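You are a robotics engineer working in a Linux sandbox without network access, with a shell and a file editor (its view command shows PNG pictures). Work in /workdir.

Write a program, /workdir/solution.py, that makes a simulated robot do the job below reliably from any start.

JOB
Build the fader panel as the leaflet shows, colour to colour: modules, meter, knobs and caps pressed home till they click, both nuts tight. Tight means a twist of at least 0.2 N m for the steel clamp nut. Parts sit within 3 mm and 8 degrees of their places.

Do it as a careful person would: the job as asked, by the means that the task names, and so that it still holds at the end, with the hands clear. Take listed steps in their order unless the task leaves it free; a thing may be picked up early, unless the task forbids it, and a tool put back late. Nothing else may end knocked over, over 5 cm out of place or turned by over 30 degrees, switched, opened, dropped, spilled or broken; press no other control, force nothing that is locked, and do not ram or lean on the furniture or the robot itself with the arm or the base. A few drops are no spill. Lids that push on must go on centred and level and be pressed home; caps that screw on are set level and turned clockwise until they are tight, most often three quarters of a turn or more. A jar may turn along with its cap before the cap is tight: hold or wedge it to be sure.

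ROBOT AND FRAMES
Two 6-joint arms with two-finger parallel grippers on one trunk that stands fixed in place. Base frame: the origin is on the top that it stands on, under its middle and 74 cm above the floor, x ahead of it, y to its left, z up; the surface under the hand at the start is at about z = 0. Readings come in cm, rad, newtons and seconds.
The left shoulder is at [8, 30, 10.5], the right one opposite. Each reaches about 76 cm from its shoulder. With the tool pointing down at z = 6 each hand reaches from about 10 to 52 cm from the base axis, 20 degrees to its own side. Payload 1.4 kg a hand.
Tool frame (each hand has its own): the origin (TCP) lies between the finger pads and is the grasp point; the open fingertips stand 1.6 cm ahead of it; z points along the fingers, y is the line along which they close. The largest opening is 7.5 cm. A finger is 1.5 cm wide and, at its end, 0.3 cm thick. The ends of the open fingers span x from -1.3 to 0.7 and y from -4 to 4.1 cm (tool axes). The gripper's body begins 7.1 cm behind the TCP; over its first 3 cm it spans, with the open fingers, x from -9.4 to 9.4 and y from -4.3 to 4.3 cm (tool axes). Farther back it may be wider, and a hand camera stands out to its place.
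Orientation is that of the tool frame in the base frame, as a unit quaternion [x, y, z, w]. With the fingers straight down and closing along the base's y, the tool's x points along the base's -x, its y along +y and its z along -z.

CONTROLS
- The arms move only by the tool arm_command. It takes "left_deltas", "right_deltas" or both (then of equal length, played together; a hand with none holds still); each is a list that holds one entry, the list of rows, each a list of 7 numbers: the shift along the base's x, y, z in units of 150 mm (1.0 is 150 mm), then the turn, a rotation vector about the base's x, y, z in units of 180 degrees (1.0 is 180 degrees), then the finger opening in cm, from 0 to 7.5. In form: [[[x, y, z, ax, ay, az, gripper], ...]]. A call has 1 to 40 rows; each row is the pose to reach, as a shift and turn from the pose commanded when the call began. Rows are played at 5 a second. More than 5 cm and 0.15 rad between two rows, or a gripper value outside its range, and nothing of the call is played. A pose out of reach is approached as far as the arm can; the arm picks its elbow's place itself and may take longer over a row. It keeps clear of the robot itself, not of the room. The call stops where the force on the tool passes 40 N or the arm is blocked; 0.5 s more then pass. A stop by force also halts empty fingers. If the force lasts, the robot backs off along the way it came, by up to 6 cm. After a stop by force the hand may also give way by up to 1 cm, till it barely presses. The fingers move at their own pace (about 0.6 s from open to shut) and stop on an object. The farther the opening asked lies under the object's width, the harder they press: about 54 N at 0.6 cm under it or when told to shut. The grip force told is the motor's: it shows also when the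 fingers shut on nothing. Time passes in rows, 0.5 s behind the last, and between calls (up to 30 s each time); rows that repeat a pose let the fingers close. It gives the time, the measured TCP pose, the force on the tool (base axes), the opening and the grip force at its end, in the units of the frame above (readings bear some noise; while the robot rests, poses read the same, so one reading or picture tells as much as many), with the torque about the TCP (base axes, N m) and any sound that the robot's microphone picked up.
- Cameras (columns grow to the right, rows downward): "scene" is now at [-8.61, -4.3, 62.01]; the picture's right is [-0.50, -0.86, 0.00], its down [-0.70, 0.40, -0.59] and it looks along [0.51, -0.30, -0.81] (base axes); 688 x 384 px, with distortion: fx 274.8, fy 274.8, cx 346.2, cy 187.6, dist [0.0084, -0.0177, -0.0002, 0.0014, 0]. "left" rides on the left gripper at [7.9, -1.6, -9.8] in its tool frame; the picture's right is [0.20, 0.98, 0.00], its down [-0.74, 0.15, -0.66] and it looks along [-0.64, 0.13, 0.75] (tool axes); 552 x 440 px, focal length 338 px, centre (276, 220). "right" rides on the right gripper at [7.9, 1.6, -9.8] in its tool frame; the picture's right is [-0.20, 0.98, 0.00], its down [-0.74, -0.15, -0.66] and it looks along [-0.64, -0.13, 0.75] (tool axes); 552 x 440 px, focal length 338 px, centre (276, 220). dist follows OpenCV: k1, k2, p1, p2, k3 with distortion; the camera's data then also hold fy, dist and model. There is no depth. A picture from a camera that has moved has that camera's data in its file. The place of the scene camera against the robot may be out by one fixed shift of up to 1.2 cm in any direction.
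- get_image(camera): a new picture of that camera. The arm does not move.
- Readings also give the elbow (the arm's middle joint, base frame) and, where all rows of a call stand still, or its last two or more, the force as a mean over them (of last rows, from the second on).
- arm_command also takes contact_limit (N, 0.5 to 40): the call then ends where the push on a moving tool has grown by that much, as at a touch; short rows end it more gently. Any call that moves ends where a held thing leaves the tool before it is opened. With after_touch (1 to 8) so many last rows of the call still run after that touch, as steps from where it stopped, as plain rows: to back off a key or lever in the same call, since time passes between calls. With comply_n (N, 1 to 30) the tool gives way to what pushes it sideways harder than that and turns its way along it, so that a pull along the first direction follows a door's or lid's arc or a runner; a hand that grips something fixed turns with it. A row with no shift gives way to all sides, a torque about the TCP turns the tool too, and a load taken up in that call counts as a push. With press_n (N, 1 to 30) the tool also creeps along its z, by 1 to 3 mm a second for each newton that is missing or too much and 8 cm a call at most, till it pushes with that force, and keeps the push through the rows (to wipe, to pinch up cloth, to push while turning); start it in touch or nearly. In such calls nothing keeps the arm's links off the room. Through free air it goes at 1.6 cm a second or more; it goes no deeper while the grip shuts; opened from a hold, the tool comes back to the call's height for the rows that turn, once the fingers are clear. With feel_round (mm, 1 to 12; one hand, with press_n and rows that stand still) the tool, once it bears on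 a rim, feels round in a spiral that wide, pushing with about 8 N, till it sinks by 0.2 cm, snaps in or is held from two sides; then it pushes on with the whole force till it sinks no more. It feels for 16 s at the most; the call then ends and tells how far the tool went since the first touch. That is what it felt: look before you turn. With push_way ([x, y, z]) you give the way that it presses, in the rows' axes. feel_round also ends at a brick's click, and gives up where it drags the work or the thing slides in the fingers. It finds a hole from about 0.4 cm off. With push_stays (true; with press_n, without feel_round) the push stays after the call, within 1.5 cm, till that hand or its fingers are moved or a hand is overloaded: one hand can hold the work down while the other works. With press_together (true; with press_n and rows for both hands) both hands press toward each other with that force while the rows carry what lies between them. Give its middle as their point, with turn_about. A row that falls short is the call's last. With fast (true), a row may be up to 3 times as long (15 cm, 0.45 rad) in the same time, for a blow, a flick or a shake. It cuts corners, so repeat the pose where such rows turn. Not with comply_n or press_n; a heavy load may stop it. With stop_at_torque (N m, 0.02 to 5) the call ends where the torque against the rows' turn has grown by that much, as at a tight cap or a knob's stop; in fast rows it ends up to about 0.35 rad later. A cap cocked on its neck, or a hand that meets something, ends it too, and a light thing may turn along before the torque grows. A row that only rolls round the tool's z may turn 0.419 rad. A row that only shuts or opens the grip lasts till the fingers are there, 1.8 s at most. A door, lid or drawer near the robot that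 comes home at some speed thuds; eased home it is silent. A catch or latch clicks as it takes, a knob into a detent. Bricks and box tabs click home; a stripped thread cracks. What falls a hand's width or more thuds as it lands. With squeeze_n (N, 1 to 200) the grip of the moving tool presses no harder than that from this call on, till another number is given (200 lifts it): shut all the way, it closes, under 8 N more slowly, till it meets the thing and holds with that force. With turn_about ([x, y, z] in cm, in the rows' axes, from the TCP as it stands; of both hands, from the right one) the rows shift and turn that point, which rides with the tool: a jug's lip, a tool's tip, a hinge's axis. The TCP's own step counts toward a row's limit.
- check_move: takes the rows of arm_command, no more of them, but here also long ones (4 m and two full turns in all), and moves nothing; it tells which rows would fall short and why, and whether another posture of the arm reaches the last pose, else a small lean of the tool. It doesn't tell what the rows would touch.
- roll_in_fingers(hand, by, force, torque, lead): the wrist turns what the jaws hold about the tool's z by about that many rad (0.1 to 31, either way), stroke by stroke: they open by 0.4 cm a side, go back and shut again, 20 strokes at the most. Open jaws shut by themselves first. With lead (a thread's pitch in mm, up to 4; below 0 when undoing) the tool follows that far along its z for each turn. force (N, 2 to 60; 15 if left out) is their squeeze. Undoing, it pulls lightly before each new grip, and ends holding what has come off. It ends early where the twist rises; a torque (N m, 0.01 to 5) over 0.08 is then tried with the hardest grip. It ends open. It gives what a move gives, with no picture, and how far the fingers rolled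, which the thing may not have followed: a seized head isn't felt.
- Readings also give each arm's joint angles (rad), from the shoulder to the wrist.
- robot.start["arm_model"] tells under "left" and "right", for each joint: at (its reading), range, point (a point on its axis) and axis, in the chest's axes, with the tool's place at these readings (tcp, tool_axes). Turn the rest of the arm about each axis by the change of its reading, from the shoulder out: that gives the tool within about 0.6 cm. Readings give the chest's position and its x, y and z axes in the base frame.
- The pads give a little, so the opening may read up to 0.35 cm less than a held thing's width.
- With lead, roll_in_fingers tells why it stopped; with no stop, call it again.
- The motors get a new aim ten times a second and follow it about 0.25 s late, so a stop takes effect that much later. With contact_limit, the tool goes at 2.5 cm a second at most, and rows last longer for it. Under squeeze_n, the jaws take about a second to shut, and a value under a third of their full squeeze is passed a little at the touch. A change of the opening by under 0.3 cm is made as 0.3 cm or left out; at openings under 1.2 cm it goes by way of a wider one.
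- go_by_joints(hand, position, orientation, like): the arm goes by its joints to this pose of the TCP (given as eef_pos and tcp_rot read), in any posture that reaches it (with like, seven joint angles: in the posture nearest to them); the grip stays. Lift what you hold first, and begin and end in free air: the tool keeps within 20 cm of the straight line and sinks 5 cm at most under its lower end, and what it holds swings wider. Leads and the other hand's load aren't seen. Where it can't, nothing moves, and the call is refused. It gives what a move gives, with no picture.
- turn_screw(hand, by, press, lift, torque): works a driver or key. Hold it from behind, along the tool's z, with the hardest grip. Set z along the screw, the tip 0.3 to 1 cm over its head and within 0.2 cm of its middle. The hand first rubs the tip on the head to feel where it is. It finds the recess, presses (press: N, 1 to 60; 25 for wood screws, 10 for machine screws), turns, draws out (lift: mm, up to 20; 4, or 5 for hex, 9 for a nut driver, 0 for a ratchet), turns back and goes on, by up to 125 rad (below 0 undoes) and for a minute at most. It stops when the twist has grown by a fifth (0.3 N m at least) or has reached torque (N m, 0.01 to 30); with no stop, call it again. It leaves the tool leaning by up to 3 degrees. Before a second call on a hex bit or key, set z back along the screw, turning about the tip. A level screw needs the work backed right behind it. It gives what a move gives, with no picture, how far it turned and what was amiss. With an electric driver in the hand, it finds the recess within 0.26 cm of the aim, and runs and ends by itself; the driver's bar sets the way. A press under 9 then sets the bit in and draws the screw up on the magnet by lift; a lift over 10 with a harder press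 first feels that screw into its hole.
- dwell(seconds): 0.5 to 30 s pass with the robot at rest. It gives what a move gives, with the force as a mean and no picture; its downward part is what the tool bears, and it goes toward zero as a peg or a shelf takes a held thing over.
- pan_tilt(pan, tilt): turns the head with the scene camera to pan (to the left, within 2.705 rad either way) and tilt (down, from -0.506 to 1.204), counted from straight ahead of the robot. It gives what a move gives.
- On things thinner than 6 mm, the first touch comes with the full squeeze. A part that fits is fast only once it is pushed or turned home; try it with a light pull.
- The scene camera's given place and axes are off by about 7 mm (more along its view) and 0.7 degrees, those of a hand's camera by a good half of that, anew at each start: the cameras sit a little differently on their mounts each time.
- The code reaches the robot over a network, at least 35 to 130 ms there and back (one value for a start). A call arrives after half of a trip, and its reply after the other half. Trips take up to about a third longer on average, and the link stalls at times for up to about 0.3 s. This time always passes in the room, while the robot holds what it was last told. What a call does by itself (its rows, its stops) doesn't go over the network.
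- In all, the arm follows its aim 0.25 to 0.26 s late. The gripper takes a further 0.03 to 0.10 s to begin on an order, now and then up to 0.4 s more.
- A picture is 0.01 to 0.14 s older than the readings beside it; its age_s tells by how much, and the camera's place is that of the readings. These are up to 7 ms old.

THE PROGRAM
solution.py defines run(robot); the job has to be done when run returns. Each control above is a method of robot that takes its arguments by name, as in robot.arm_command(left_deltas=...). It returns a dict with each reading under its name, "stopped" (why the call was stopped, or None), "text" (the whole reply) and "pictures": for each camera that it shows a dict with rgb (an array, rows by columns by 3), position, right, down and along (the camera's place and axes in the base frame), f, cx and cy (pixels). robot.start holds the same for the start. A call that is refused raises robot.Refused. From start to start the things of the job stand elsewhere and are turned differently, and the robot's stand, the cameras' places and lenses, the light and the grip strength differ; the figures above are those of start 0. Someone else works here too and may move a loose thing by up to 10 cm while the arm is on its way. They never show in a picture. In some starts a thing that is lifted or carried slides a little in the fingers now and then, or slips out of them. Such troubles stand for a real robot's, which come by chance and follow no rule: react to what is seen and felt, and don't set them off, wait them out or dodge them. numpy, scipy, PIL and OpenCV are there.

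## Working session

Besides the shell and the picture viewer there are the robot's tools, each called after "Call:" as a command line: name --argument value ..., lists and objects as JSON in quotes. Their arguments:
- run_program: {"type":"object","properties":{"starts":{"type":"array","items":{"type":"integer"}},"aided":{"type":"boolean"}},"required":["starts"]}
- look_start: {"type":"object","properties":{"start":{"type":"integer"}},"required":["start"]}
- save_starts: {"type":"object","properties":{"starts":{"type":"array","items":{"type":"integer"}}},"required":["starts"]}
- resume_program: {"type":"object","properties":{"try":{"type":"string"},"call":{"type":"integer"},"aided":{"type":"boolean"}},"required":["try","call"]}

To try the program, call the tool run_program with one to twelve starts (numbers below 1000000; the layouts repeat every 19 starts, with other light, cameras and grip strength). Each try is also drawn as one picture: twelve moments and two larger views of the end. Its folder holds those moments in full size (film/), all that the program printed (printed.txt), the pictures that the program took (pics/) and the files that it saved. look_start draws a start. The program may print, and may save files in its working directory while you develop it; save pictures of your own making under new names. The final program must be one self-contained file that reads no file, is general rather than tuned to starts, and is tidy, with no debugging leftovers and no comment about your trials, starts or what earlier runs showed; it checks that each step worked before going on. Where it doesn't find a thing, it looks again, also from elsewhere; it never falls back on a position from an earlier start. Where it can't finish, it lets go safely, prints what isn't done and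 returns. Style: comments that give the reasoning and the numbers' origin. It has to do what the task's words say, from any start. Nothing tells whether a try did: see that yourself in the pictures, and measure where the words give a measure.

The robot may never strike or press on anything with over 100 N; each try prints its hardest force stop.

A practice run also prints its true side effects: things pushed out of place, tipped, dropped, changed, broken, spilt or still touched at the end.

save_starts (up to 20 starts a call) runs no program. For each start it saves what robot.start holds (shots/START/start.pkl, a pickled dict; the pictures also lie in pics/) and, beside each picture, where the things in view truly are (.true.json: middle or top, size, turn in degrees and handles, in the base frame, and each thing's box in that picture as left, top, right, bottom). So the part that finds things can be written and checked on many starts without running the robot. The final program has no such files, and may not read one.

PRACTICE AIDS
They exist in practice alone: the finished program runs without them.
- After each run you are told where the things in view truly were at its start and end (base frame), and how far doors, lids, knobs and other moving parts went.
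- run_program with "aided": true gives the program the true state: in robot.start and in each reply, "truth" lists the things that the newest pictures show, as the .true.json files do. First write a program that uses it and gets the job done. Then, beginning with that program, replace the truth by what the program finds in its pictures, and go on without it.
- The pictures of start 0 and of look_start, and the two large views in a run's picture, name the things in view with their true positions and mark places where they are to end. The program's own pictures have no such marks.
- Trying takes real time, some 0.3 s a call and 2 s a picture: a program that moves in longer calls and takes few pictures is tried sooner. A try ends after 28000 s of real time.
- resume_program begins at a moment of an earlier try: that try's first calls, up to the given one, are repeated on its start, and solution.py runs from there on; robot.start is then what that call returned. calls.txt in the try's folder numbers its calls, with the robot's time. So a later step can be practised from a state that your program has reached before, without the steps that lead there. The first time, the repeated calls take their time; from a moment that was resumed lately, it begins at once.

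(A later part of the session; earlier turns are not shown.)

```bash
cd /workdir; cat src/h_look.py
```

```text
from g_grasp import *
from base import say  # DEV

# ---------------------------------------------------------------------------
# Getting about and looking round.
# ---------------------------------------------------------------------------


class Trouble(Exception):
    """A step went wrong in a way that a new try may mend."""


class Load:
    """A thing in the fingers. hold is its pose in the tool's frame, and origin the move that took it.

    One camera tells its distance only by its size, to a millimetre or two; farther is the
    correction along the line of sight that contacts at known heights have shown.
    """

    def __init__(self, thing, hold, origin, farther):
        self.thing, self.origin, self.width, self.farther = thing, origin, origin.width, farther
        # The pads centre it and turn its nearest axis along the way they close.
        across = hold[1, :3]
        k = np.argmax(np.abs(across))
        R = hold[:3, :3] if thing.kind.turns == 24 and k < 2 else (
            rotation(np.cross(hold[:3, k] * np.sign(across[k]), EY)) @ hold[:3, :3])
        self.point = min((grip[0] for grip in thing.kind.grips), key=lambda p: np.linalg.norm(apply(hold, p)))
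        self.hold = pose(apply(hold, self.point) * (1, 0, 1) - R @ self.point, R)
        self.expect(self.hold, (0.25, 0.04, 0.15), (0.7, 2.5, 0.7))

    def expect(self, hold, shift, degrees):
        self.usual, self.scatter = hold, spread(pose(apply(hold, self.point)), shift, np.array(degrees) * DEG)

    @property
    def points(self):
        return apply(self.hold, self.thing.kind.points)

    def see(self, picture, mount):
        """Measures the hold. False if the thing isn't seen in the fingers."""
        back = inverse(mount)
        fit = best_fit(picture, self.thing.shape, back @ self.usual, carried(back, self.scatter), tries=2)
        if fit.support < 0.6 or fit.strain > 3.5:
            # It may have slid or swung between the pads.
            wide = spread(back @ pose(apply(self.hold, self.point)), (0.5, 0.06, 0.4), np.array([2, 12, 2]) * DEG)
            other = best_fit(picture, self.thing.shape, back @ self.hold, wide)
            if other.support > fit.support + 0.08:
                fit = other
                self.expect(mount @ fit.T, (0.3, 0.05, 0.3), (1, 4, 1))
        self.support = fit.support
        if fit.support > 0.4:
            self.hold = mount @ shifted(fit.T, self.farther * unit(apply(fit.T, self.point)))
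        return fit.support > 0.4

    def touches(self, picture, T, height):
        """Learns from a picture that showed it at T while it bore on something of known height."""
        sight = unit(apply(T, self.point) - picture.camera[:3, 3])
        self.farther = float(np.clip(self.farther + 0.8 * (height - T[2, 3]) / sight[2], -0.3, 0.3))


class Scout:
    """Both arms, the bench, and all that it takes to know where things are."""

    # Half a module's length round each thing may be in the way after someone has moved it,
    # so long ways keep above the tallest of them.
    CLUTTER = box_solid((-100, -150, 0), (150, 150, MAT + 4.2))

    def __init__(self, robot):
        self.robot = robot
        self.arms = [Arm(robot, hand) for hand in ("left", "right")]
        self.random = np.random.default_rng(0)
        self.bench, self.planner, self.views = None, None, {}

    # -- Moving ---------------------------------------------------------------

    def obstacles(self, arm):
        other = next(a for a in self.arms if a is not arm)
        studs = box_solid((-10.2, -17.2, 0), (10.2, 11.2, STUD_TOP)).moved(self.bench.console)
        return Obstacles(self.bench.room + self.bench.solids() + arm_solids(other) + [self.CLUTTER, studs])

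    def verify(self, arm):
        """Raises Trouble if the last move was stopped or the load has gone."""
        if arm.load and arm.opening < arm.load.width - 0.6:
            self.lose(arm)
        if arm.reply["stopped"]:
            raise Trouble(f"the {arm.hand} arm was stopped: {arm.reply['stopped']}")

    def lose(self, arm):
        thing, arm.load = arm.load.thing, None
        self.bench.leads.append((arm.tool[:3, 3] * (1, 1, 0) + MAT * EZ, thing.colour or thing.kind))
        raise Trouble(f"the {thing} has left the fingers")

    def travel(self, arm, q):
        """Takes an arm to joint readings by a free way, after the other one has made room."""
        for other in self.arms:
            if other is not arm and not other.parked:
                self.park(other)
        self.drive(arm, q)

    def drive(self, arm, q):
        load = arm.load.points if arm.load else np.zeros((0, 3))
        for _ in range(3):
            path = plan_way(arm, q, self.obstacles(arm), load)
            if path is None:
                raise Trouble(f"no free way for the {arm.hand} arm")
            arm.parked = False
            arm.follow(path)
            self.verify(arm)
            if np.abs(arm.q - q).max() < 0.07:
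                return
            say('  fell short', arm.q - q)  # DEV
        raise Trouble(f"the {arm.hand} arm doesn't get there")

    def glide(self, arm, *goals, free=True):
        """Moves the tool along straight lines."""
        path, origin = [], arm.tool
        for goal in goals:
            part, origin = arm.line(goal, origin=origin), goal
            if part is None:
                raise Trouble(f"beyond the {arm.hand} arm's reach")
            path += part
        arm.follow(path, free=free)
        self.verify(arm)

    def rise(self, arm, height):
        arm.follow([raised(arm, arm.here, h) for h in np.linspace(0, height, int(height) + 2)[1:]])
        self.verify(arm)

    def park(self, arm):
        """Folds an arm high on its own side, as far out as the wall allows."""
        outward, obstacles = np.sign(arm.chain.foot[1]) * arm.chain.sign[0], self.obstacles(arm)
        for heading in (50, 35, 20, 5):
            q = np.array([outward * heading * DEG, -0.11, 1.87, 1.38, np.pi / 2, 0])
            if obstacles.room(arm, q, OPEN) >= 3:
                break
        self.drive(arm, q)
        arm.parked = True

    # -- Taking pictures ------------------------------------------------------

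    def look(self, arm, pressing=False):
        """A picture of the hand's camera, placed by the console where that is in view."""
        model, bench = arm.model, self.bench
        model.drift = np.eye(4)
        picture = arm.picture()
        if arm.load:
            picture.shows_load = arm.load.see(picture, model.mount)
            picture.blockers += [s.moved(inverse(model.mount) @ arm.load.hold) for s in arm.load.thing.shape.solids]
        T, covariance = model.prior(picture.state, bench.console)
        if pressing:
            # The joints give behind their encoders.
            covariance = covariance + spread(inverse(model.mount), 0.35, 1.0 * DEG)
        screens = [solid.moved(inverse(picture.camera)) for thing in bench.loose() for solid in thing.solids]
        fit = best_fit(picture, bench.built, T, covariance, screens, tries=6 if len(model.sightings) < 8 else 2)
        picture.anchored = fit.support > (0.6 if len(model.sightings) < 8 else 0.5) and fit.count > 60
        if picture.anchored:
            miss = gap(picture.camera @ inverse(model.mount), bench.console @ inverse(model.mount @ fit.T))  # DEV
            say('   look', arm.hand, round(fit.support, 2), fit.count, round(fit.strain, 1), miss[:3], miss[3:] / DEG, *(('load', round(arm.load.support, 2), apply(arm.load.hold, arm.load.point), gap(arm.load.usual, arm.load.hold)[3:] / DEG) if arm.load else ()))  # DEV
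            if not pressing and fit.support > 0.6:
                model.learn(picture.state, bench.console, fit)
            picture.camera = bench.console @ inverse(fit.T)
            model.drift = picture.camera @ inverse(arm.tool @ model.mount)
        else:  # DEV
            say('   look', arm.hand, 'free', round(fit.support, 2), fit.count, *(('load', round(arm.load.support, 2), apply(arm.load.hold, arm.load.point), gap(arm.load.usual, arm.load.hold)[3:] / DEG) if arm.load else ()))  # DEV
        return picture

    def study(self, arm):
        picture = self.look(arm)
        self.bench.notice(picture)
        return picture

    def locate_console(self):
        """Finds the console with the scene camera, turning the head if it has to."""
        data, (pan, tilt) = self.robot.start["pictures"]["scene"], self.robot.start["head pan, tilt"]
        for turn_by in (0, 0, 0.4, -0.4, 0.8):
            console = find_console(Picture(data))
            if console is not None:
                self.bench = Bench(console)
                self.planner = Planner(self.bench, self.arms)
                return
            self.robot.pan_tilt(pan=pan + turn_by, tilt=tilt)
            data = self.robot.get_image(camera="scene")["pictures"]["scene"]
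        raise Trouble("the console isn't in sight")

    def aimed_at(self, arm, point, distances, count):
        """Random readings with which the camera looks at a point from such a distance; the sight lines."""
        yaw, tilt, distance = self.random.uniform((-np.pi, -0.25, distances[0]), (np.pi, 0.5, distances[1]), (count, 3)).T
        R = Rotation.from_euler("ZY", np.c_[yaw, -tilt]).as_matrix() @ DOWN
        sight = R @ arm.model.mount[:3, 2] * distance[:, None]
        q = arm.model.rough_readings(pose(point - sight - R @ arm.model.mount[:3, 3], R))
        good = arm.chain.leeway(q) > 0.07
        return q[good], sight[good]

    def see_fingers(self, arm):
        """The fingers show how the camera sits on the hand."""
        picture = arm.picture()
        picture.blockers = []
        fit = best_fit(picture, finger_shape(arm.hand, arm.opening), *arm.model.prior(None, np.eye(4)))
        say('   fingers', arm.opening, round(fit.support, 2))  # DEV
        if fit.support > 0.5:
            arm.model.learn(None, np.eye(4), fit)

    def calibrate(self, arm):
        """Looks at the console from the postures that tell most about the arm's errors."""
        console, model, obstacles = self.bench.console, arm.model, self.obstacles(arm)
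        self.see_fingers(arm)
        views = []
        for distances in ((19, 30), (25, 45)):
            if len(views) < 30:
                readings, sights = self.aimed_at(arm, apply(console, (0, -2, DECK)), distances, 300)
                views += [(q, np.linalg.norm(sight)) for q, sight in zip(readings[:70], sights)
                          if obstacles.room(arm, q, OPEN) > 1.5]

        def gain(view):
            q, distance = view
            _, J, scatter = model.expect((q, np.sign(q - arm.q)), console)
            learnt = np.linalg.slogdet(np.eye(6) + np.linalg.solve(scatter * (distance / 20) ** 2, J @ model.covariance @ J.T))[1]
            # The first view is a plain one that shows the whole console.
            return learnt - (3 * abs(q[5]) + abs(distance - 27) if not done else 0)

        done = 0
        for _ in range(min(12, len(views))):
            q, _ = views.pop(int(np.argmax([gain(view) for view in views])))
            arm.grip = (OPEN, 5, 3, 1.8, OPEN)[done]
            try:
                self.travel(arm, q)
            except Trouble:
                continue
            if self.look(arm).anchored:
                model.drift, done = np.eye(4), done + 1
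                if done == 5:
                    say('calibrated', arm.hand, gap(model.design, model.mount)[:3], model.value[:6] / DEG, model.value[6:9])  # DEV
                    return
                if done > 1:
                    self.see_fingers(arm)
        raise Trouble(f"the {arm.hand} camera doesn't find the console")

    def overviews(self, arm):
        """Postures high over the table, each with the cells of the bench's grid that it shows well."""
        if arm not in self.views:
            cells, obstacles, lens = self.bench.cells, self.obstacles(arm), arm.picture()
            screens, views = self.bench.room[2:] + self.bench.frame.solids, []
            # The hand points down, more or less, at any heading and roll.
            for q in self.random.uniform([-1.8, -0.4, 0.8, 0.9, 1.0, -1.95], [1.8, 0.7, 2.1, 1.48, 2.15, 1.95], (1200, 6)):
                T = arm.model.tool(q)
                if len(views) < 350 and 9 < T[2, 3] < 30 and T[2, 2] < -0.6 and obstacles.room(arm, q, OPEN) > 2:
                    lens.camera = T @ arm.model.mount
                    sight = cells - lens.camera[:3, 3]
                    distance = np.linalg.norm(sight, axis=1)
                    shown = (distance < 43) & (-sight[:, 2] > 0.6 * distance) & lens.inside(lens.pixel(cells), 18)
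                    shown[shown] = lens.shows(cells[shown], screens, 0.5)
                    views.append((q, shown))
            self.views[arm] = views
        return self.views[arm]

    def sweep(self, arm, interest, least, until=lambda: False):
        """Takes the overviews that show most of the interesting cells, whose interest then fades."""
        views = self.overviews(arm)
        for _ in range(10):
            worth = [interest @ shown - 2 * np.abs(q - arm.q).max() for q, shown in views]
            q, shown = views[int(np.argmax(worth))]
            if until() or (interest * (interest > 0.2)) @ shown < least:
                return
            del views[int(np.argmax(worth))]
            arm.grip = OPEN
            try:
                self.travel(arm, q)
            except Trouble:
                continue
            self.study(arm)
            interest[shown] *= 0.1

    def survey(self):
        self.locate_console()
        bench = self.bench
        for arm in self.arms:
            self.park(arm)
        interest = np.ones(len(bench.cells))
        for arm in self.arms:
            self.calibrate(arm)
            # Each arm's errors tell a little about where the robot truly stands against the console.
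            base = sum(a.model.value[Calibration.FOOT][:2] for a in self.arms) * 0.4
            bench.room = room_solids(bench.console, flat_pose(*base, 0))
            share = np.where(bench.cells[:, 1] * arm.chain.foot[1] > 0, 1, 0.15 if arm is self.arms[0] else 1)
            mine = interest * share
            self.sweep(arm, mine, 5)
            interest = mine / share
        for thing in bench.all_of(BAR):
            bench.blocks = [box_solid((-1.3, -11, -BLOCKS), (1.3, 11, -0.1)).moved(thing.rested())]
        say('survey', [(str(t), t.middle.round(1).tolist(), round(t.doubt, 2)) for t in bench.things])  # DEV

    def inspect(self, point, earlier=()):
        return self.study(self.view(point, earlier))

    def view(self, point, earlier=()):
        """Brings a camera near a point, on another side than the earlier pictures were. Returns its arm."""
        options = []
        for arm in self.arms:
            readings, sights = self.aimed_at(arm, point, (16, 34), 600)
            costs = 0.25 * np.linalg.norm(sights, axis=1) + 0.3 * np.abs(readings - arm.q).max(axis=1) + arm.parked
            for picture in earlier:
                costs += 6 * np.maximum(unit(sights) @ unit(point - picture.camera[:3, 3]) - 0.6, 0)
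            options += [(cost, arm, q, sight) for cost, q, sight in zip(costs, readings, sights)]
        screens = Obstacles(self.bench.room[1:] + [s for s in self.bench.solids() if s.clearance(point) > 0.7])
        obstacles = {arm: self.obstacles(arm) for arm in self.arms}
        for _, arm, q, sight in sorted(options, key=lambda option: option[0])[:200]:
            line = point + 0.5 * EZ - np.linspace(0.05, 0.8, 25)[:, None] * sight
            if screens.clearance(line) > 0.3 and obstacles[arm].room(arm, q, OPEN) > 0.5:
                arm.grip = OPEN
                self.travel(arm, q)
                return arm
        raise Trouble("no view of that place")

    def find(self, kind, colour):
        """A loose part of this kind: known already, or looked for where there are signs of it, then everywhere."""
        bench, tried = self.bench, []

        def known():
            return [thing for thing in bench.all_of(kind, colour) if not thing.seated]

        for search in range(3):
            for _ in range(8):
                if known():
                    return known()[0]
                # A cap of that colour may have been taken for another kind.
                signs = [(t.middle, t.views) for t in bench.loose() if t.kind in CAPS and t.colour == colour
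                         and kind in CAPS and (not t.sure or t.doubt > 0.3 or len(bench.all_of(t.kind, colour)) > 1)]
                signs = [(point, []) for point, what in bench.leads[::-1] if what in (kind, colour or kind)
                         and all(np.linalg.norm((point - t.middle)[:2]) > 2.5 for t in bench.things)] + signs
                signs = [s for s in signs if sum(np.linalg.norm(s[0] - point) < 3 for point in tried) < 2]
                if not signs:
                    break
                point, views = signs[0]
                tried.append(point)
                say(' inspect', point)  # DEV
                try:
                    self.inspect(point, views)
                except Trouble:
                    tried.append(point)
            # Who moves a thing leaves it within 10 cm.
            last = bench.last_seen.get((kind, colour))
            near = np.ones(len(bench.cells)) if last is None or search else (
                np.linalg.norm((bench.cells - last)[:, :2], axis=1) < 14) * 3.0
            say(' sweep', search, last)  # DEV
            for arm in sorted(self.arms, key=lambda a: np.linalg.norm(near @ bench.cells / near.sum() - a.chain.foot)):
                self.sweep(arm, near, 4, known)
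        if known():
            return known()[0]
        raise Trouble(f"the {colour + ' ' if colour else ''}{kind.name} is nowhere to be seen")
```

```bash
cd /workdir; cat src/i_hands.py src/j_job.py
```

```text
from h_look import *

# ---------------------------------------------------------------------------
# Taking parts and laying them down.
# ---------------------------------------------------------------------------


class Hands(Scout):
    HOVER = 3.0  # the last look at a part is from this far above the grip

    def __init__(self, robot):
        super().__init__(robot)
        self.farther = {}  # for each hand and kind, the corrections of the parts that went home

    def approach(self, kind, colour, home):
        """Brings a hand over a part, until the look from there confirms the plan."""
        arm, picture = None, None
        for _ in range(8):
            thing = self.find(kind, colour)
            move = self.planner.plan(thing, home)
            say(' plan', thing, thing.middle, round(np.degrees(np.arccos(np.clip(thing.pose[2, 2], -1, 1)))), round(thing.doubt, 2), thing.sure, move and (move.arm.hand, move.direct, round(move.cost, 1), round(np.degrees(np.arccos(-move.pick[2, 2]))), move.opening))  # DEV
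            fresh = picture in thing.views[:1]
            if move is None or fresh and not thing.sure:
                arm, picture = None, self.inspect(thing.middle, thing.views)
                continue
            q = move.arm.reaches(shifted(move.pick, -self.HOVER * move.down), 0.03)
            q = raised(move.arm, move.arm.model.readings(move.pick), self.HOVER) if q is None else q
            shift, twist = np.linalg.norm(gap(move.arm.tool, move.arm.model.tool(q)).reshape(2, 3), axis=1)
            if fresh and arm is move.arm and shift < 1.5 and twist < 0.35:
                return thing, move
            arm = move.arm
            arm.grip = move.opening
            self.travel(arm, q)
            picture = self.study(arm)
        raise Trouble(f"no sure way to take the {thing}")

    def take(self, kind, colour, home):
        thing, move = self.approach(kind, colour, home)
        arm = move.arm
        arm.grip = move.opening
        self.glide(arm, shifted(move.pick, -2.0 * move.down), move.pick)
        arm.settle(move.pick, (0.15, 0.15, 0.1), 1.5 * DEG, tries=3)
        say(' at pick', gap(move.pick, arm.tool)[:3], arm.force)  # DEV
        self.bench.forget(thing)
        if np.linalg.norm(gap(move.pick, arm.tool)[:3]) < 0.5:
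            hold = inverse(arm.tool) @ thing.pose
            arm.set_grip(0, squeeze_n=200)
            say(' gripped', arm.opening, move.width)  # DEV
            # The pads give by about a millimetre.
            if abs(arm.opening - move.width + 0.08) < 0.3:
                arm.load = Load(thing, hold, move, np.median(self.farther.get((arm.hand, kind), [0.0])))
                self.rise(arm, self.HOVER)
                self.watch(arm)
                return arm
        self.let_go(arm, move.opening)
        self.bench.leads.append((thing.middle, colour or kind))
        raise Trouble(f"the fingers didn't get the {thing} as planned")

    def watch(self, arm, pressing=False):
        """A look that has to show the load in the fingers."""
        self.verify(arm)
        picture = self.look(arm, pressing)
        if not picture.shows_load:
            raise Trouble(f"the {arm.load.thing} isn't seen in the fingers")
        return picture

    def let_go(self, arm, opening):
        arm.load = None
        arm.relax()
        arm.set_grip(opening)
        self.rise(arm, self.HOVER)

    def lay_down(self, arm, home):
        """Lays the load on a free place, turned as far upright as the hand can."""
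        load = arm.load
        for _ in range(4):
            found = self.planner.set_down(arm, load.thing, inverse(load.hold), load.width, home)
            if found is None:
                break
            T = found[1] @ load.hold
            self.travel(arm, raised(arm, arm.model.readings(found[1]), self.HOVER))
            self.study(arm)
            moved = np.linalg.norm(gap(T, found[1] @ load.hold).reshape(2, 3), axis=1) > (0.4, 0.1)
            if not moved.any() and Obstacles(self.bench.solids()).clearance(apply(T, load.thing.kind.points)) > 0.8:
                say(' lay down at', apply(T, load.thing.kind.middle), round(np.degrees(np.arccos(np.clip(T[2, 2], -1, 1)))), round(found[0], 1))  # DEV
                return self.release_at(arm, T @ inverse(load.hold))
        self.put_back(arm)

    def put_back(self, arm):
        """Returns the load to where it was taken from."""
        load, goal = arm.load, arm.load.origin.pick
        self.travel(arm, raised(arm, arm.model.readings(goal), self.HOVER))
        sunk = load.thing.level - apply(goal, load.points)[:, 2].min()
        say(' put back', sunk)  # DEV
        self.release_at(arm, shifted(goal, max(sunk, 0) * EZ))

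    def release_at(self, arm, goal):
        load = arm.load
        kind, T = load.thing.kind, goal @ load.hold
        # Commanded 2 mm too deep, the soft arm sets it down with about 2 N.
        self.glide(arm, shifted(goal, 1.5 * EZ), shifted(goal, -0.2 * EZ), free=False)
        self.let_go(arm, load.width + RELEASE + 0.6)
        R = righted(T[:3, :3])
        lying = Thing(kind, load.thing.colour, pose(apply(T, kind.middle) - R @ kind.middle, R))
        lying.pose = lying.rested()
        self.bench.things.append(lying)
        self.study(arm)

    def free_hands(self, home):
        """After trouble: gets whatever is held safely out of the fingers."""
        for arm in self.arms:
            for way in (lambda: self.lay_down(arm, home), lambda: self.put_back(arm), lambda: self.put_back(arm)):
                if arm.load:
                    try:
                        way()
                    except Trouble as trouble:
                        say('TROUBLE in freeing', trouble)  # DEV
                        continue
from i_hands import *

# ---------------------------------------------------------------------------
# Putting the parts in.
# ---------------------------------------------------------------------------


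class Fitter(Hands):
    # Where a part is aimed at each try, in units of its play: later tries search round the best guess.
    SEARCH = [np.zeros(3)] * 4 + [(1 + k / 8) * rotation(2.4 * k * EZ)[0] for k in range(12)]
    PRESSES = (13, 20, 27, 33)  # N: push fits take up to about 25, and a call stops at 40

    def aim(self, arm, T):
        """Brings the load just above T, by the pictures. Returns its height over it."""
        load, kind = arm.load, arm.load.thing.kind
        reach = np.abs(kind.feet).max(axis=0) + 1e-6
        # A small part may lean a little, which leaves the last corrections to the wrist with its shorter lever.
        twist = np.minimum(np.array([0.1 / reach[1], 0.1 / reach[0], 0.7 * kind.play / reach.max()]),
                           (2.0 if kind.small else 1.3) * DEG)
        for attempt in range(8):
            self.watch(arm)
            point = load.hold[:3, 3]
            height = (arm.tool @ load.hold)[2, 3] - T[2, 3]
            landing = arm.model.tool(arm.lowered(arm.here, point, height)) @ load.hold
            miss = max(np.linalg.norm((apply(landing, kind.feet) - apply(T, kind.feet))[:, :2], axis=1).max() / kind.play,
                       np.abs(gap(T, landing)[3:5] / twist[:2]).max() / 1.8)
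            say('  aim', round(miss, 1), round(height, 2), gap(T, landing)[:2], gap(T, landing)[3:] / DEG)  # DEV
            # The joints stick and slip by about a millimetre, so the wish for precision is eased by and by.
            if 0.1 < height < 1.0 and miss < 1 + 0.15 * attempt or attempt == 7:
                return height
            q = arm.reaches(T @ inverse(load.hold), 0.015)
            if q is None:
                raise Trouble(f"the {load.thing} sits too badly in the fingers")
            goal = arm.model.tool(arm.lowered(q, point, -np.clip(height, 0.45, 0.65)))
            if np.linalg.norm(gap(arm.tool, goal)[:3]) > 1.0:
                self.glide(arm, goal)
            arm.settle(goal, (0.8 * kind.play, 0.8 * kind.play, 0.3), twist, point, tries=4)

    def gauge(self, arm):
        """The picture and pose of a load that bears on something, and the height of its highest foot."""
        drift = arm.model.drift
        picture = self.watch(arm, pressing=True)
        T, arm.model.drift = arm.tool @ arm.load.hold, drift
        return picture, T, apply(T, arm.load.thing.kind.feet)[:, 2].max()

    def push(self, arm, T, force):
        """Pushes the load, which is about at T, straight down."""
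        q = arm.model.readings(T @ inverse(arm.load.hold))
        arm.command([arm.pushing(arm.here if q is None else q, arm.load.hold[:3, 3], force)], free=False)

    def enter(self, arm, brim, height):
        """Lowers the load on its recess or post. False if it stays on top."""
        load, kind = arm.load, arm.load.thing.kind
        # Commanded 7 mm past the brim, the arm presses with about 5 N if the part doesn't go in.
        arm.follow([arm.lowered(arm.here, load.hold[:3, 3], share * (height + 0.7)) for share in (0.5, 1)], free=False)
        picture, T, top = self.gauge(arm)
        say(' ## dip', kind.name, gap(brim, T)[:3], round(top - kind.brim, 2), gap(brim, T)[3:] / DEG, arm.force, round(load.farther, 2))  # DEV
        if kind.small and top > kind.brim - 0.25 and np.linalg.norm(gap(brim, T)[:2]) < 2 * kind.play:
            self.push(arm, brim, 12)
            picture, T, top = self.gauge(arm)
            say(' ## firm', kind.name, gap(brim, T)[:3], round(top - kind.brim, 2), gap(brim, T)[3:] / DEG, arm.force)  # DEV
        if top < kind.brim - 0.25:
            return True
        if kind.small and picture.anchored:
            load.touches(picture, T, kind.brim)
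        return False

    def slide_home(self, arm, target, clicks):
        """Takes a load that has entered all the way down. False if it sticks or doesn't click."""
        load, kind = arm.load, arm.load.thing.kind
        end = shifted(target, THREAD * EZ) if kind is NUT else target
        if kind not in CAPS:
            arm.follow(arm.line(shifted(end, -0.15 * EZ) @ inverse(load.hold), 0.6) or [arm.here], free=False)
            self.push(arm, end, 4)
            _, T, top = self.gauge(arm)
            say(' ## slid', kind.name, gap(end, T)[:3], round(top - end[2, 3], 2), gap(end, T)[3:] / DEG, arm.force)  # DEV
            # The catch of a push fit begins 2 mm above its seat.
            if top > end[2, 3] + (0.3 if kind in (BAR, NUT) else 0.6):
                return False
        if kind not in (BAR, NUT):
            for force in self.PRESSES:
                if arm.clicks == clicks and not arm.reply["stopped"]:
                    self.push(arm, target, force)
                    say('  press', force, arm.force)  # DEV
            if not arm.aim_known:
                arm.relax()
            self.push(arm, target, 1)
            picture, T, top = self.gauge(arm)
            say(' ## home', kind.name, arm.hand, gap(target, T)[:3], round(top - kind.seat, 2), gap(target, T)[3:] / DEG, 'cam', picture.camera[:3, :3].T @ gap(target, T)[:3], round(load.farther, 2))  # DEV
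            if arm.clicks == clicks or top > kind.seat + 0.35:
                return False
            if kind.small and picture.anchored:
                load.touches(picture, T, kind.seat)
                self.farther.setdefault((arm.hand, kind), []).append(load.farther)
        return True

    def put_in(self, arm, target):
        load = arm.load
        thing, kind = load.thing, load.thing.kind
        brim = shifted(target, (kind.brim - kind.seat) * EZ)
        self.travel(arm, raised(arm, arm.model.readings(brim @ inverse(load.hold)), 1.2))
        obstacles, stuck = self.planner.obstacles(), 0
        for offset in self.SEARCH:
            height = self.aim(arm, shifted(brim, kind.play * offset))
            if stuck == 3 or not obstacles.admit(shifted(target, 0.3 * EZ) @ inverse(load.hold), arm.opening + 0.4, 0):
                break
            above, clicks = arm.lowered(arm.here, load.hold[:3, 3], height - 0.55), arm.clicks
            if self.enter(arm, brim, height):
                if self.slide_home(arm, target, clicks):
                    self.let_go(arm, load.width + RELEASE)
                    return self.confirm(arm, thing, shifted(target, THREAD * EZ) if kind is NUT else target)
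                stuck += 1
                arm.follow(arm.line(arm.model.tool(above), 0.6) or [above], free=False)
            else:
                arm.follow([above], free=False)
        raise Trouble(f"the {thing} doesn't go in")

    def confirm(self, arm, thing, target):
        """Checks that a part has stayed in its place after the fingers have left."""
        bench = self.bench
        for again in (False, True):
            if again:
                arm = self.view(apply(target, thing.kind.mark), [picture])
            picture = self.look(arm)
            T = inverse(picture.camera) @ target
            fit = best_fit(picture, thing.shape, T, spread(T, (0.05, 0.05, 0.2), 1.0 * DEG), bench.screens(picture), tries=2)
            miss = gap(target, picture.camera @ fit.T)
            say(' confirm', thing, round(fit.support, 2), fit.count, miss[:3], miss[3:] / DEG)  # DEV
            if fit.support > 0.4 and np.abs(miss[:3]).max() < 0.35:
                bench.seat(thing, target)
                return thing
        bench.leads.append((apply(target, thing.kind.middle), thing.colour or thing.kind))
        raise Trouble(f"the {thing} hasn't stayed in its place")


# ---------------------------------------------------------------------------
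# The nuts.
# ---------------------------------------------------------------------------

THREAD = 0.6  # a nut slides down its stud until it is this far above the bar
PITCH = 0.1  # and then sinks by this much with each turn


class Screwing:
    """A nut on its stud, and the stroke with which an arm turns it: tool poses, clockwise round its axis."""

    STEPS = 48  # to a full turn
    PAD = np.array([0.05, 0, 1.0])  # the point between the pads that is on the nut's axis
    WIDE = 4.6  # the opening that clears the nut on the quick way back
    # N m as read. The joints' friction adds up to 0.1 to the 0.2 that is asked for; the grip slips at 0.8.
    SNUG, TIGHT = 0.28, 0.48

    def __init__(self, job, nut, arm):
        self.job, self.nut, self.heights = job, nut, [THREAD]
        self.seat = pose((*nut.pose[:2, 3], NUT.seat), nut.pose[:3, :3])
        obstacles, best = job.planner.obstacles(nut), -np.inf
        for other, pitch in itertools.product(job.arms, PITCHES[2:-2]):
            R = turned(tool_pose(np.zeros(3), 0, pitch)[:3, :3], self.STEPS)[::-1]
            # The fingertips pass 4 mm over the bar.
            poses = pose(self.seat[:3, 3] + 0.88 * EZ - R @ self.PAD, R)
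            readings = other.model.rough_readings(poses)
            good = other.chain.leeway(readings) > 0.07
            good[good] = [obstacles.room(other, q, self.WIDE) > 0.1 for q in readings[good]]
            runs = np.cumprod([np.roll(good, -k) for k in range(self.STEPS)], axis=0).sum(axis=0)
            merit = runs.max() - abs(pitch) / (4 * DEG) + 4 * (other is arm)
            if runs.max() > 4 and merit > best:
                best, self.arm, self.poses = merit, other, np.roll(poses, -np.argmax(runs), axis=0)[:runs.max()]
        if best == -np.inf:
            raise Trouble("there is no room to turn the nut")
        say(' ring', self.arm.hand, len(self.poses), round(np.degrees(np.arccos(-self.poses[0][2, 2]))))  # DEV

    @property
    def height(self):
        """Over the bar. One picture tells it to a millimetre, so the last five are carried on by the turns."""
        return float(np.median(self.heights[-5:]))

    def path(self, steps, depth=0.0):
        """The readings at these steps of the stroke, which may be fractions."""
        # The last picture's correction holds for one roll of the hand only.
        self.arm.model.drift = np.eye(4)
        poses = [pose(self.seat[:3, 3]) @ turn(-2 * np.pi * step / self.STEPS * EZ)
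                 @ shifted(self.poses[0], -self.seat[:3, 3] - depth * EZ) for step in steps]
        return [self.arm.chain.within(self.arm.model.readings(T), 0.04) for T in poses]

    def take_hold(self, force):
        """Brings the open fingers to the stroke's beginning, measures the nut's height and grips it."""
        arm, job = self.arm, self.job
        if np.linalg.norm(apply(arm.tool, self.PAD) - self.seat[:3, 3] - EZ) > 1.5:
            arm.grip = self.WIDE
            job.travel(arm, raised(arm, self.path([0])[0], 2.5))
            job.glide(arm, self.poses[0])
        else:
            arm.set_grip(self.WIDE)
            step = np.argmax(np.einsum("nij,ij->n", self.poses[:, :3, :3], arm.tool[:3, :3]))
            arm.follow(self.path(np.linspace(step, 0, step // 3 + 2)[1:]), free=False, fast=True)
            job.verify(arm)
        picture = job.look(arm)
        T = inverse(picture.camera) @ self.nut.pose
        fit = best_fit(picture, self.nut.shape, T, spread(T, (0.04, 0.04, 0.25), 1 * DEG), tries=2)
        if fit.support > 0.5 and picture.anchored:
            self.heights.append((picture.camera @ fit.T)[2, 3] - NUT.seat)
        say('  nut', round(fit.support, 2), round(self.heights[-1], 2), round(self.height, 2), apply(arm.model.mount @ fit.T, (0, 0, 0.75)))  # DEV
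        job.bench.seat(self.nut, shifted(self.seat, max(self.height, 0) * EZ))
        arm.settle(self.poses[0], (0.3, 0.3, 0.2), 4 * DEG, self.PAD, tries=2)
        arm.set_grip(0, squeeze_n=force)
        if abs(arm.opening - 2.45) > 0.35:
            raise Trouble("the fingers aren't on the nut")

    def turn(self, first, last, depth=0.0, **options):
        """Turns the gripped nut from one step to another. Returns the clockwise twist that it then bears."""
        arm = self.arm
        rows = int(np.ceil(abs(last - first) / (3 if options.get("fast") else 1)))
        arm.follow(self.path(np.linspace(first, last, rows + 1)[1:], depth), free=False, **options)
        say('  turn', round(last, 1), arm.reply[arm.hand + '_wrist_torque'], arm.force, arm.opening)  # DEV
        self.job.verify(arm)
        self.heights = [height - PITCH * (last - first) / self.STEPS for height in self.heights]
        return arm.reply[arm.hand + "_wrist_torque"][2]

    def run_down(self):
        """Spins the nut to two turns above the bar with a light grip, which slips before it can strain the thread."""
        for _ in range(9 * self.STEPS // len(self.poses)):
            if self.height < 0.22:
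                return
            self.take_hold(12)
            # While the thread has yet to take, the nut is turned slowly and pushed down with about 3 N.
            starting = self.height > THREAD - 0.06
            self.turn(0, len(self.poses) - 1, 0.15 * (self.height > THREAD - 0.1), fast=not starting)
        raise Trouble("the nut doesn't go down")

    def tighten(self, limit):
        """Turns the nut with the hardest grip, in steps that get shorter as the twist grows, until it bears limit."""
        for _ in range(5 * self.STEPS // len(self.poses)):
            self.take_hold(200)
            at, step = 0.0, 0.5
            while at + step <= len(self.poses) - 1:
                twist, at = self.turn(at, at + step), at + step
                if twist >= limit:
                    if self.height > 0.25:
                        raise Trouble("the nut jams above the bar")
                    self.heights = [0.0] * 5
                    return
                step = 0.5 if twist > 0.3 else 1 if twist > 0.14 else min(2 * step, 4)
        raise Trouble("the nut doesn't get tight")

    def screw(self, limit=None):
        """Runs the nut down and, given a twist, tightens it; then the hand leaves."""
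        for left in (3, 2, 1, 0):
            try:
                self.run_down()
                if limit:
                    self.tighten(limit)
                return
            except Trouble as trouble:
                say('TROUBLE', trouble)  # DEV
                if not left:
                    raise
            finally:
                self.job.let_go(self.arm, self.WIDE)


# ---------------------------------------------------------------------------
# The job.
# ---------------------------------------------------------------------------


class Job(Fitter):
    def __init__(self, robot):
        super().__init__(robot)
        self.done, self.nuts, self.tight = set(), [], False

    def install(self, kind, colour, home):
        """Fetches a part and puts it in; one that lies badly is first laid down better. False if that fails."""
        troubles = 0
        for _ in range(12):
            try:
                arm = self.take(kind, colour, home)
                target = self.planner.way_home(arm, home) if arm.load.origin.direct else None
                if target is None:
                    self.lay_down(arm, home)
                    continue
                thing = self.put_in(arm, target)
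            except Trouble as trouble:
                say('TROUBLE', trouble)  # DEV
                self.free_hands(home)
                troubles += 1
                if troubles == 5:
                    break
                continue
            if kind is NUT:
                self.nuts.append(Screwing(self, thing, arm))
                self.robot.snapshot(self, 'screw')  # DEV
                self.nuts[-1].screw(Screwing.SNUG if len(self.nuts) == 2 else None)
            return True
        return False

    def work(self):
        if self.bench is None:  # DEV
            self.survey()
        for step in STEPS:
            # A part that fails gets another turn after the others of its step.
            for part in step * 2:
                kind, colour, x, y = part
                if part not in self.done:
                    self.robot.snapshot(self, f'{colour} {kind.name}')  # DEV
                    if self.install(kind, colour, self.bench.console @ flat_pose(x, y, kind.seat)):
                        self.done.add(part)
            if not self.done.issuperset(step):
                raise Trouble("the leaflet's next step can't be begun")
            if len(self.nuts) == 2 and not self.tight:
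                # Only now that both are down: one nut alone would lever the bar up over the modules' edge.
                for nut in self.nuts:
                    nut.screw(Screwing.TIGHT)
                self.tight = True

    def withdraw(self):
        """Leaves both hands empty and clear of the work."""
        if self.bench:
            self.free_hands(self.bench.console)
            for arm in self.arms * 2:
                if not arm.parked:
                    with contextlib.suppress(Trouble):
                        self.park(arm)

    def undone(self):
        names = [f"{colour or ''} {kind.name}".strip() for step in STEPS for kind, colour, *place in step
                 if (kind, colour, *place) not in self.done]
        return names + ["tightening the nuts"] * (not self.tight)


def run(robot):
    job = Job(robot)
    try:
        job.work()
    except (Trouble, robot.Refused) as trouble:
        print("Stopped:", trouble)
    finally:
        job.withdraw()
    print("Not done: " + ", ".join(job.undone()) if job.undone() else "The panel is built.")
```

```bash
cd /workdir; cat dev/drive.py dev/base.py dev/build.py dev/sum.py; cat dev/x_ring.py; ls dev; ls runs | tail -20; df -h . | tail -1; free -g
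```

```text
import sys; sys.path[:0]=['/workdir/dev','/workdir/src']
from j_job import *
import base, pickle, traceback, json, copyreg, os
np.set_printoptions(precision=2,suppress=True,linewidth=200,legacy='1.25')
def extra(r): return [l for l in r['text'].split('\n') if not l.startswith(('left_','right_','left joints','right joints','chest','head ','time','stops so far','stopped in'))]
KINDS={k.name:k for k in (MODULE,METER,BAR,NUT,KNOB,FADER,KEY)}
class P(pickle.Pickler):
    def persistent_id(s,o):
        if isinstance(o,Kind): return ('kind',o.name)
        if isinstance(o,Rec): return ('robot',)
        if isinstance(o,Picture): return ('pic',o.camera)
        if isinstance(o,(Shape,Fit)): return ('none',)
class U(pickle.Unpickler):
    def find_class(s,m,n): return super().find_class('j_job' if m=='i_job' else m,n)
    def persistent_load(s,p): return KINDS[p[1]] if p[0]=='kind' else s.robot if p[0]=='robot' else None
def load_snap(path,R=None):
    u=U(open(path,'rb')); u.robot=R; job=u.load(); B=job.bench; B.frame=CONSOLE.moved(B.console)
    for t in B.things: t.shape=t.kind.shapes[t.colour]; t.views=[]
    for t in B.things:
        if t.seated and t.kind is not NUT: t.pose[2,3]=t.kind.seat
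    B.built=Shape.joined([CONSOLE]+[t.shape.moved(inverse(B.console)@t.pose) for t in B.things if t.seated])
    for a in job.arms:
        if a.load: a.load.thing.shape=a.load.thing.kind.shapes[a.load.thing.colour]
    if not hasattr(job,'done'):
        job.farther={}; job.nuts=[]; job.tight=False; job.done=set()
        for a in job.arms: a.clicks=0; del a.model.sightings[12:]
        for st in STEPS:
            for p in st:
                if any(t.seated and t.kind is p[0] and t.colour==p[1] for t in B.things): job.done.add(p)
    return job
class Rec:
    def __init__(s,robot,n=0): s.r=robot; s.start=robot.start; s.Refused=robot.Refused; s.n=n; s.truth={}; s.t=0; base.REC=s
    def snapshot(s,job,name):
        keep=[a.reply for a in job.arms]
        for a in job.arms: a.reply={k:v for k,v in a.reply.items() if k!='pictures'}
        with open(f'snap_{s.n}.pkl','wb') as f: P(f).dump(job)
        say('=====',name,'cpu',round(time.process_time()))
    def __getattr__(s,name):
        f=getattr(s.r,name)
        def g(**kw):
            s.n+=1; r=f(**kw); s.t=r.get('time_s',s.t)
            for t in r.get('truth') or []: s.truth[t['name']]=t
            if name not in('get_image','check_move') and (extra(r) or r['stopped']): say('   !',name,r['stopped'],extra(r))
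            return r
        return g
_look=Scout.look
def look(self,arm,*a,**k):
    p=_look(self,arm,*a,**k)
    with open('looks.pkl','ab') as f: pickle.dump(dict(n=self.robot.n,hand=arm.hand,camera=p.camera,mount=arm.model.mount,opening=arm.opening,anchored=p.anchored,console=self.bench.console,q=arm.q,force=arm.force,
        load=arm.load and (arm.load.thing.kind.name,arm.load.thing.colour,arm.load.hold,arm.load.usual),things=[(t.kind.name,t.colour,t.pose,t.seated,t.doubt) for t in self.bench.things]),f)
    return p
Scout.look=look
_cmd=Arm.command
def command(self,aims,free=True,**o):
    rec=dict(n=self.robot.n,hand=self.hand,aim0=self.aim.copy(),q0=self.q.copy(),side0=self.side.copy(),aims=np.array(aims),free=free,known=self.aim_known,leads=self.leads.copy(),t0=self.robot.t,o=o)
    r=_cmd(self,aims,free,**o); rec.update(q1=self.q.copy(),t1=self.robot.t,force=self.force,tau=self.chain.weight_torque(self.q),stopped=r['stopped'])
    with open('moves.pkl','ab') as f: pickle.dump(rec,f)
    return r
Arm.command=command
def run(robot):
    R=Rec(robot)
    if robot.start['time_s']<1: job=Job(R)
    else:
        run,n,*rest=open('/workdir/dev/resume.txt').read().split(); R.n=int(n); job=load_snap(f'/workdir/runs/{run}/snap_{n}.pkl',R)
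        if rest:
            import importlib; Job.work=importlib.import_module(rest[0]).experiment
    try:
        try: job.work()
        except Trouble as t: say('STOPPED',t,traceback.format_exc()); print('STOPPED',t)
        job.withdraw()
        say('UNDONE',job.undone(),'cpu',round(time.process_time())); print('UNDONE',job.undone())
    except Exception: say(traceback.format_exc()); print(traceback.format_exc()[-600:])
import numpy as np, time, os, pickle
from scipy.spatial.transform import Rotation as Rot
DOWN = Rot.from_quat([0,1,0,0])
def ori(yaw, pitch=0, roll=0):
    return Rot.from_euler('z',yaw,degrees=True)*Rot.from_euler('y',-pitch,degrees=True)*Rot.from_euler('x',roll,degrees=True)*DOWN
class Bot:
    def __init__(s, robot):
        s.r=robot; st=robot.start; s.last=st
        s.cmd={h:(np.array(st[h+'_eef_pos']),Rot.from_quat(st[h+'_tcp_rot'])) for h in ('left','right')}
        s.g={h:7.5 for h in s.cmd}
        s.log=[]
    def move(s,h,p,R=None,g=None,hold=2,step=3,**kw):
        p0,R0=s.cmd[h]
        if R is None: R=R0
        if g is not None: s.g[h]=g
        d=np.array(p,float)-p0; rv=(R*R0.inv()).as_rotvec()
        n=int(max(1,np.ceil(np.linalg.norm(d)/step),np.ceil(np.linalg.norm(rv)/0.13)))
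        rows=[[float(v) for v in [*(d*k/n/15),*(rv*k/n/np.pi),s.g[h]]] for k in range(1,n+1)]
        rows+=[rows[-1]]*hold
        r=s.r.arm_command(**{h+'_deltas':[rows]},**kw); s.last=r
        s.cmd[h]=(np.array(p,float),R)
        e=np.array(r[h+'_eef_pos'])-p; er=np.degrees((Rot.from_quat(r[h+'_tcp_rot'])*R.inv()).as_rotvec())
        extra=[l for l in r['text'].split('\n') if not l.startswith(('left','right','chest','head','time'))]
        say(h,np.round(p,2),'err',e.round(2),er.round(1),'F',r[h+'_wrist_force'],'op',r[h+'_opening'],r['stopped'] or '',extra or '')
        return r
    def pic(s,c,tag=''):
        r=s.r.get_image(camera=c)
        s.log.append(dict(cam=c,tag=tag,pic=r['pictures'][c],read={k:v for k,v in s.last.items() if k not in('pictures',)},keys=list(r.keys()),truth=r.get('truth')))
        return r
    def save(s):
        pickle.dump(dict(log=s.log,start={k:v for k,v in s.r.start.items()}),open('log.pkl','wb'))
REC=None
def say(*a):
    with open('dev.txt','a') as f: print(*([f'{REC.n} {REC.t:.0f}s'] if REC else []),*a,file=f)
def goto(b,K,h,p,R,**kw):
    """joint-space path, played as rows"""
    p0,R0=b.cmd[h]; q0,_=K.ik(p0,R0,np.array(b.last[h+'_joint angles'])[[0,1,3,4,5,6]].clip(K.rng[:,0]+.04,K.rng[:,1]-.04)); q1,e=K.ik(np.array(p,float),R)
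    if e>.05: say('unreachable',p,e); return False
    n=int(np.clip(np.abs(q1-q0).sum()/0.1,2,36)); rows=[]
    for k in range(1,n+1):
        T=K.fk(q0+(q1-q0)*k/n); rows.append([float(v) for v in [*((T[:3,3]-p0)/15),*((Rot.from_matrix(T[:3,:3])*R0.inv()).as_rotvec()/np.pi),b.g[h]]])
    b.last=b.r.arm_command(**{h+'_deltas':[rows+[rows[-1]]*2]},fast=True); b.cmd[h]=(np.array(p,float),R)
    say(h,np.round(p,1),np.round(np.array(b.last[h+'_eef_pos'])-p,2),b.last['stopped'],[l for l in b.last['text'].split('\n') if not l.startswith(('left','right','chest','head','time'))]); return True
"""Concatenates src/*.py into one file: build.py [out]"""
import glob,re,sys,ast
head=open('/workdir/src/HEAD.txt').read()
parts=[]
for f in sorted(glob.glob('/workdir/src/?_*.py')):
    lines=[l for l in open(f).read().split('\n') if not l.rstrip().endswith('# DEV') and not re.match(r'from ._\w+ import \*',l)]
    parts.append('\n'.join(lines).strip('\n'))
text=head+'\n'+'\n\n\n'.join(parts)+'\n'
text=text.replace('            self.survey()\n        for step','        self.survey()\n        for step')
ast.parse(text)
assert 'say(' not in text and 'DEV' not in text and 'snapshot' not in text
open(sys.argv[1] if len(sys.argv)>1 else '/workdir/built.py','w').write(text); print(len(text.split('\n')),'lines')
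"""sum.py RUNPREFIX : one-paragraph summary of each try"""
import sys,glob,re
for d in sorted(glob.glob(f'/workdir/runs/{sys.argv[1]}*'),key=lambda d:int(d.split('start')[1])):
    try: L=open(d+'/dev.txt').read().split('\n')
    except OSError: continue
    n=lambda w: sum(w in l for l in L)
    print(d.split('/')[-1],'|',L[-2][:90],'| dips',n('## dip'),'confirm',n(' confirm'),'lay',n('lay down'),'aims',n('  aim'),'thud',n('thud'),'stops',n('stopped in row'),'short',n('out of reach'),'sweeps',n(' sweep'))
    if len(sys.argv)<3:
        part=''
        for l in L:
            if '=====' in l: part=l.split('=====')[1].split('cpu')[0]
            if 'TROUBLE' in l or 'STOPPED' in l or 'Error' in l: print('     ',l[:130],'<',part)
from j_job import *
from base import say
def course(job,arm,tag,n):
    B=job.bench; P=[]
    for k in range(n):
        arm.model.drift=np.eye(4)
        d=job.robot.get_image(camera=arm.hand)['pictures'][arm.hand]
        P.append((d,time.process_time()))
        time.sleep(0.1)
    q0=arm.q.copy(); cam=arm.tool@arm.model.mount
    arm.read(job.robot.dwell(seconds=0.5)); t=arm.reply['time_s']
    g0=None
    for k,(d,_) in enumerate(P):
        p=Picture(d,arm.hand); p.camera=cam; back=inverse(arm.model.mount)
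        p.blockers=[s.moved(back) for s in gripper_solids(arm.opening)]
        g0=p.given if g0 is None else g0
        fit=best_fit(p,B.built,inverse(p.camera)@B.console,spread(inverse(arm.model.mount),.8,1.5*DEG),tries=4)
        e=gap(p.camera@back,B.console@inverse(arm.model.mount@fit.T)); gg=gap(g0@back,p.given@back)
        say(tag,k,round(fit.support,2),e[:3],e[3:]/DEG,'given',gg[:3],gg[3:]/DEG)
    say('end',t,(arm.q-q0)*1000)
def experiment(job):
    B=job.bench; arm=job.arms[1]
    thing=job.find(BAR,None); home=B.console@flat_pose(STUD_X,0,BAR.seat)
    move=job.planner.plan(thing,home)
    q=arm.reaches(shifted(move.pick,-3*move.down),0.03); arm.grip=move.opening
    goals=[q,np.array([0.777,0.563,1.1,1.309,1.504,-0.817])]
    for i,g in enumerate(goals):
        job.travel(arm,g); say('t0',arm.reply['time_s'])
        course(job,arm,i,14)
    job.withdraw=lambda:None
__pycache__
armdata.pkl
armfit.py
armfit2.py
ba0.py
ba_b.py
ba_c.py
ba_f.py
ba_m.py
ba_n.py
ba_p.py
ba_s.py
base.py
build.py
console.pkl
crops.py
data.py
drive.py
exp.py
fkres.py
kin.py
kin2.py
m1.py
mont.py
probe.py
resume.txt
scene.pkl
show.py
step.py
step2.py
stub.py
sum.py
survey_exp.py
t_bar.py
t_console.py
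t_guard.py
t_guard2.py
t_id.py
t_m.py
t_moves.py
t_notice.py
t_plan.py
t_still.py
t_wide.py
tools.py
top.py
tri.py
tri2.py
v.py
vb.py
x.py
x1.py
x2.py
x3.py
x4.py
x5.py
x_ring.py
zoom.py
zoomt.py
019_start6
020_start6
021_start6
022_start6
023_start2
024_start2
025_start6
026_start6
027_start6
028_start6
029_start0
029_start1
029_start2
029_start3
029_start4
029_start5
029_start7
029_start8
030_start8
031_start8
/dev/vda        252G  4.1G   78G   5% /
               total        used        free      shared  buff/cache   available
Mem:               3           0           3           0           0           3
Swap:              0           0           0
```

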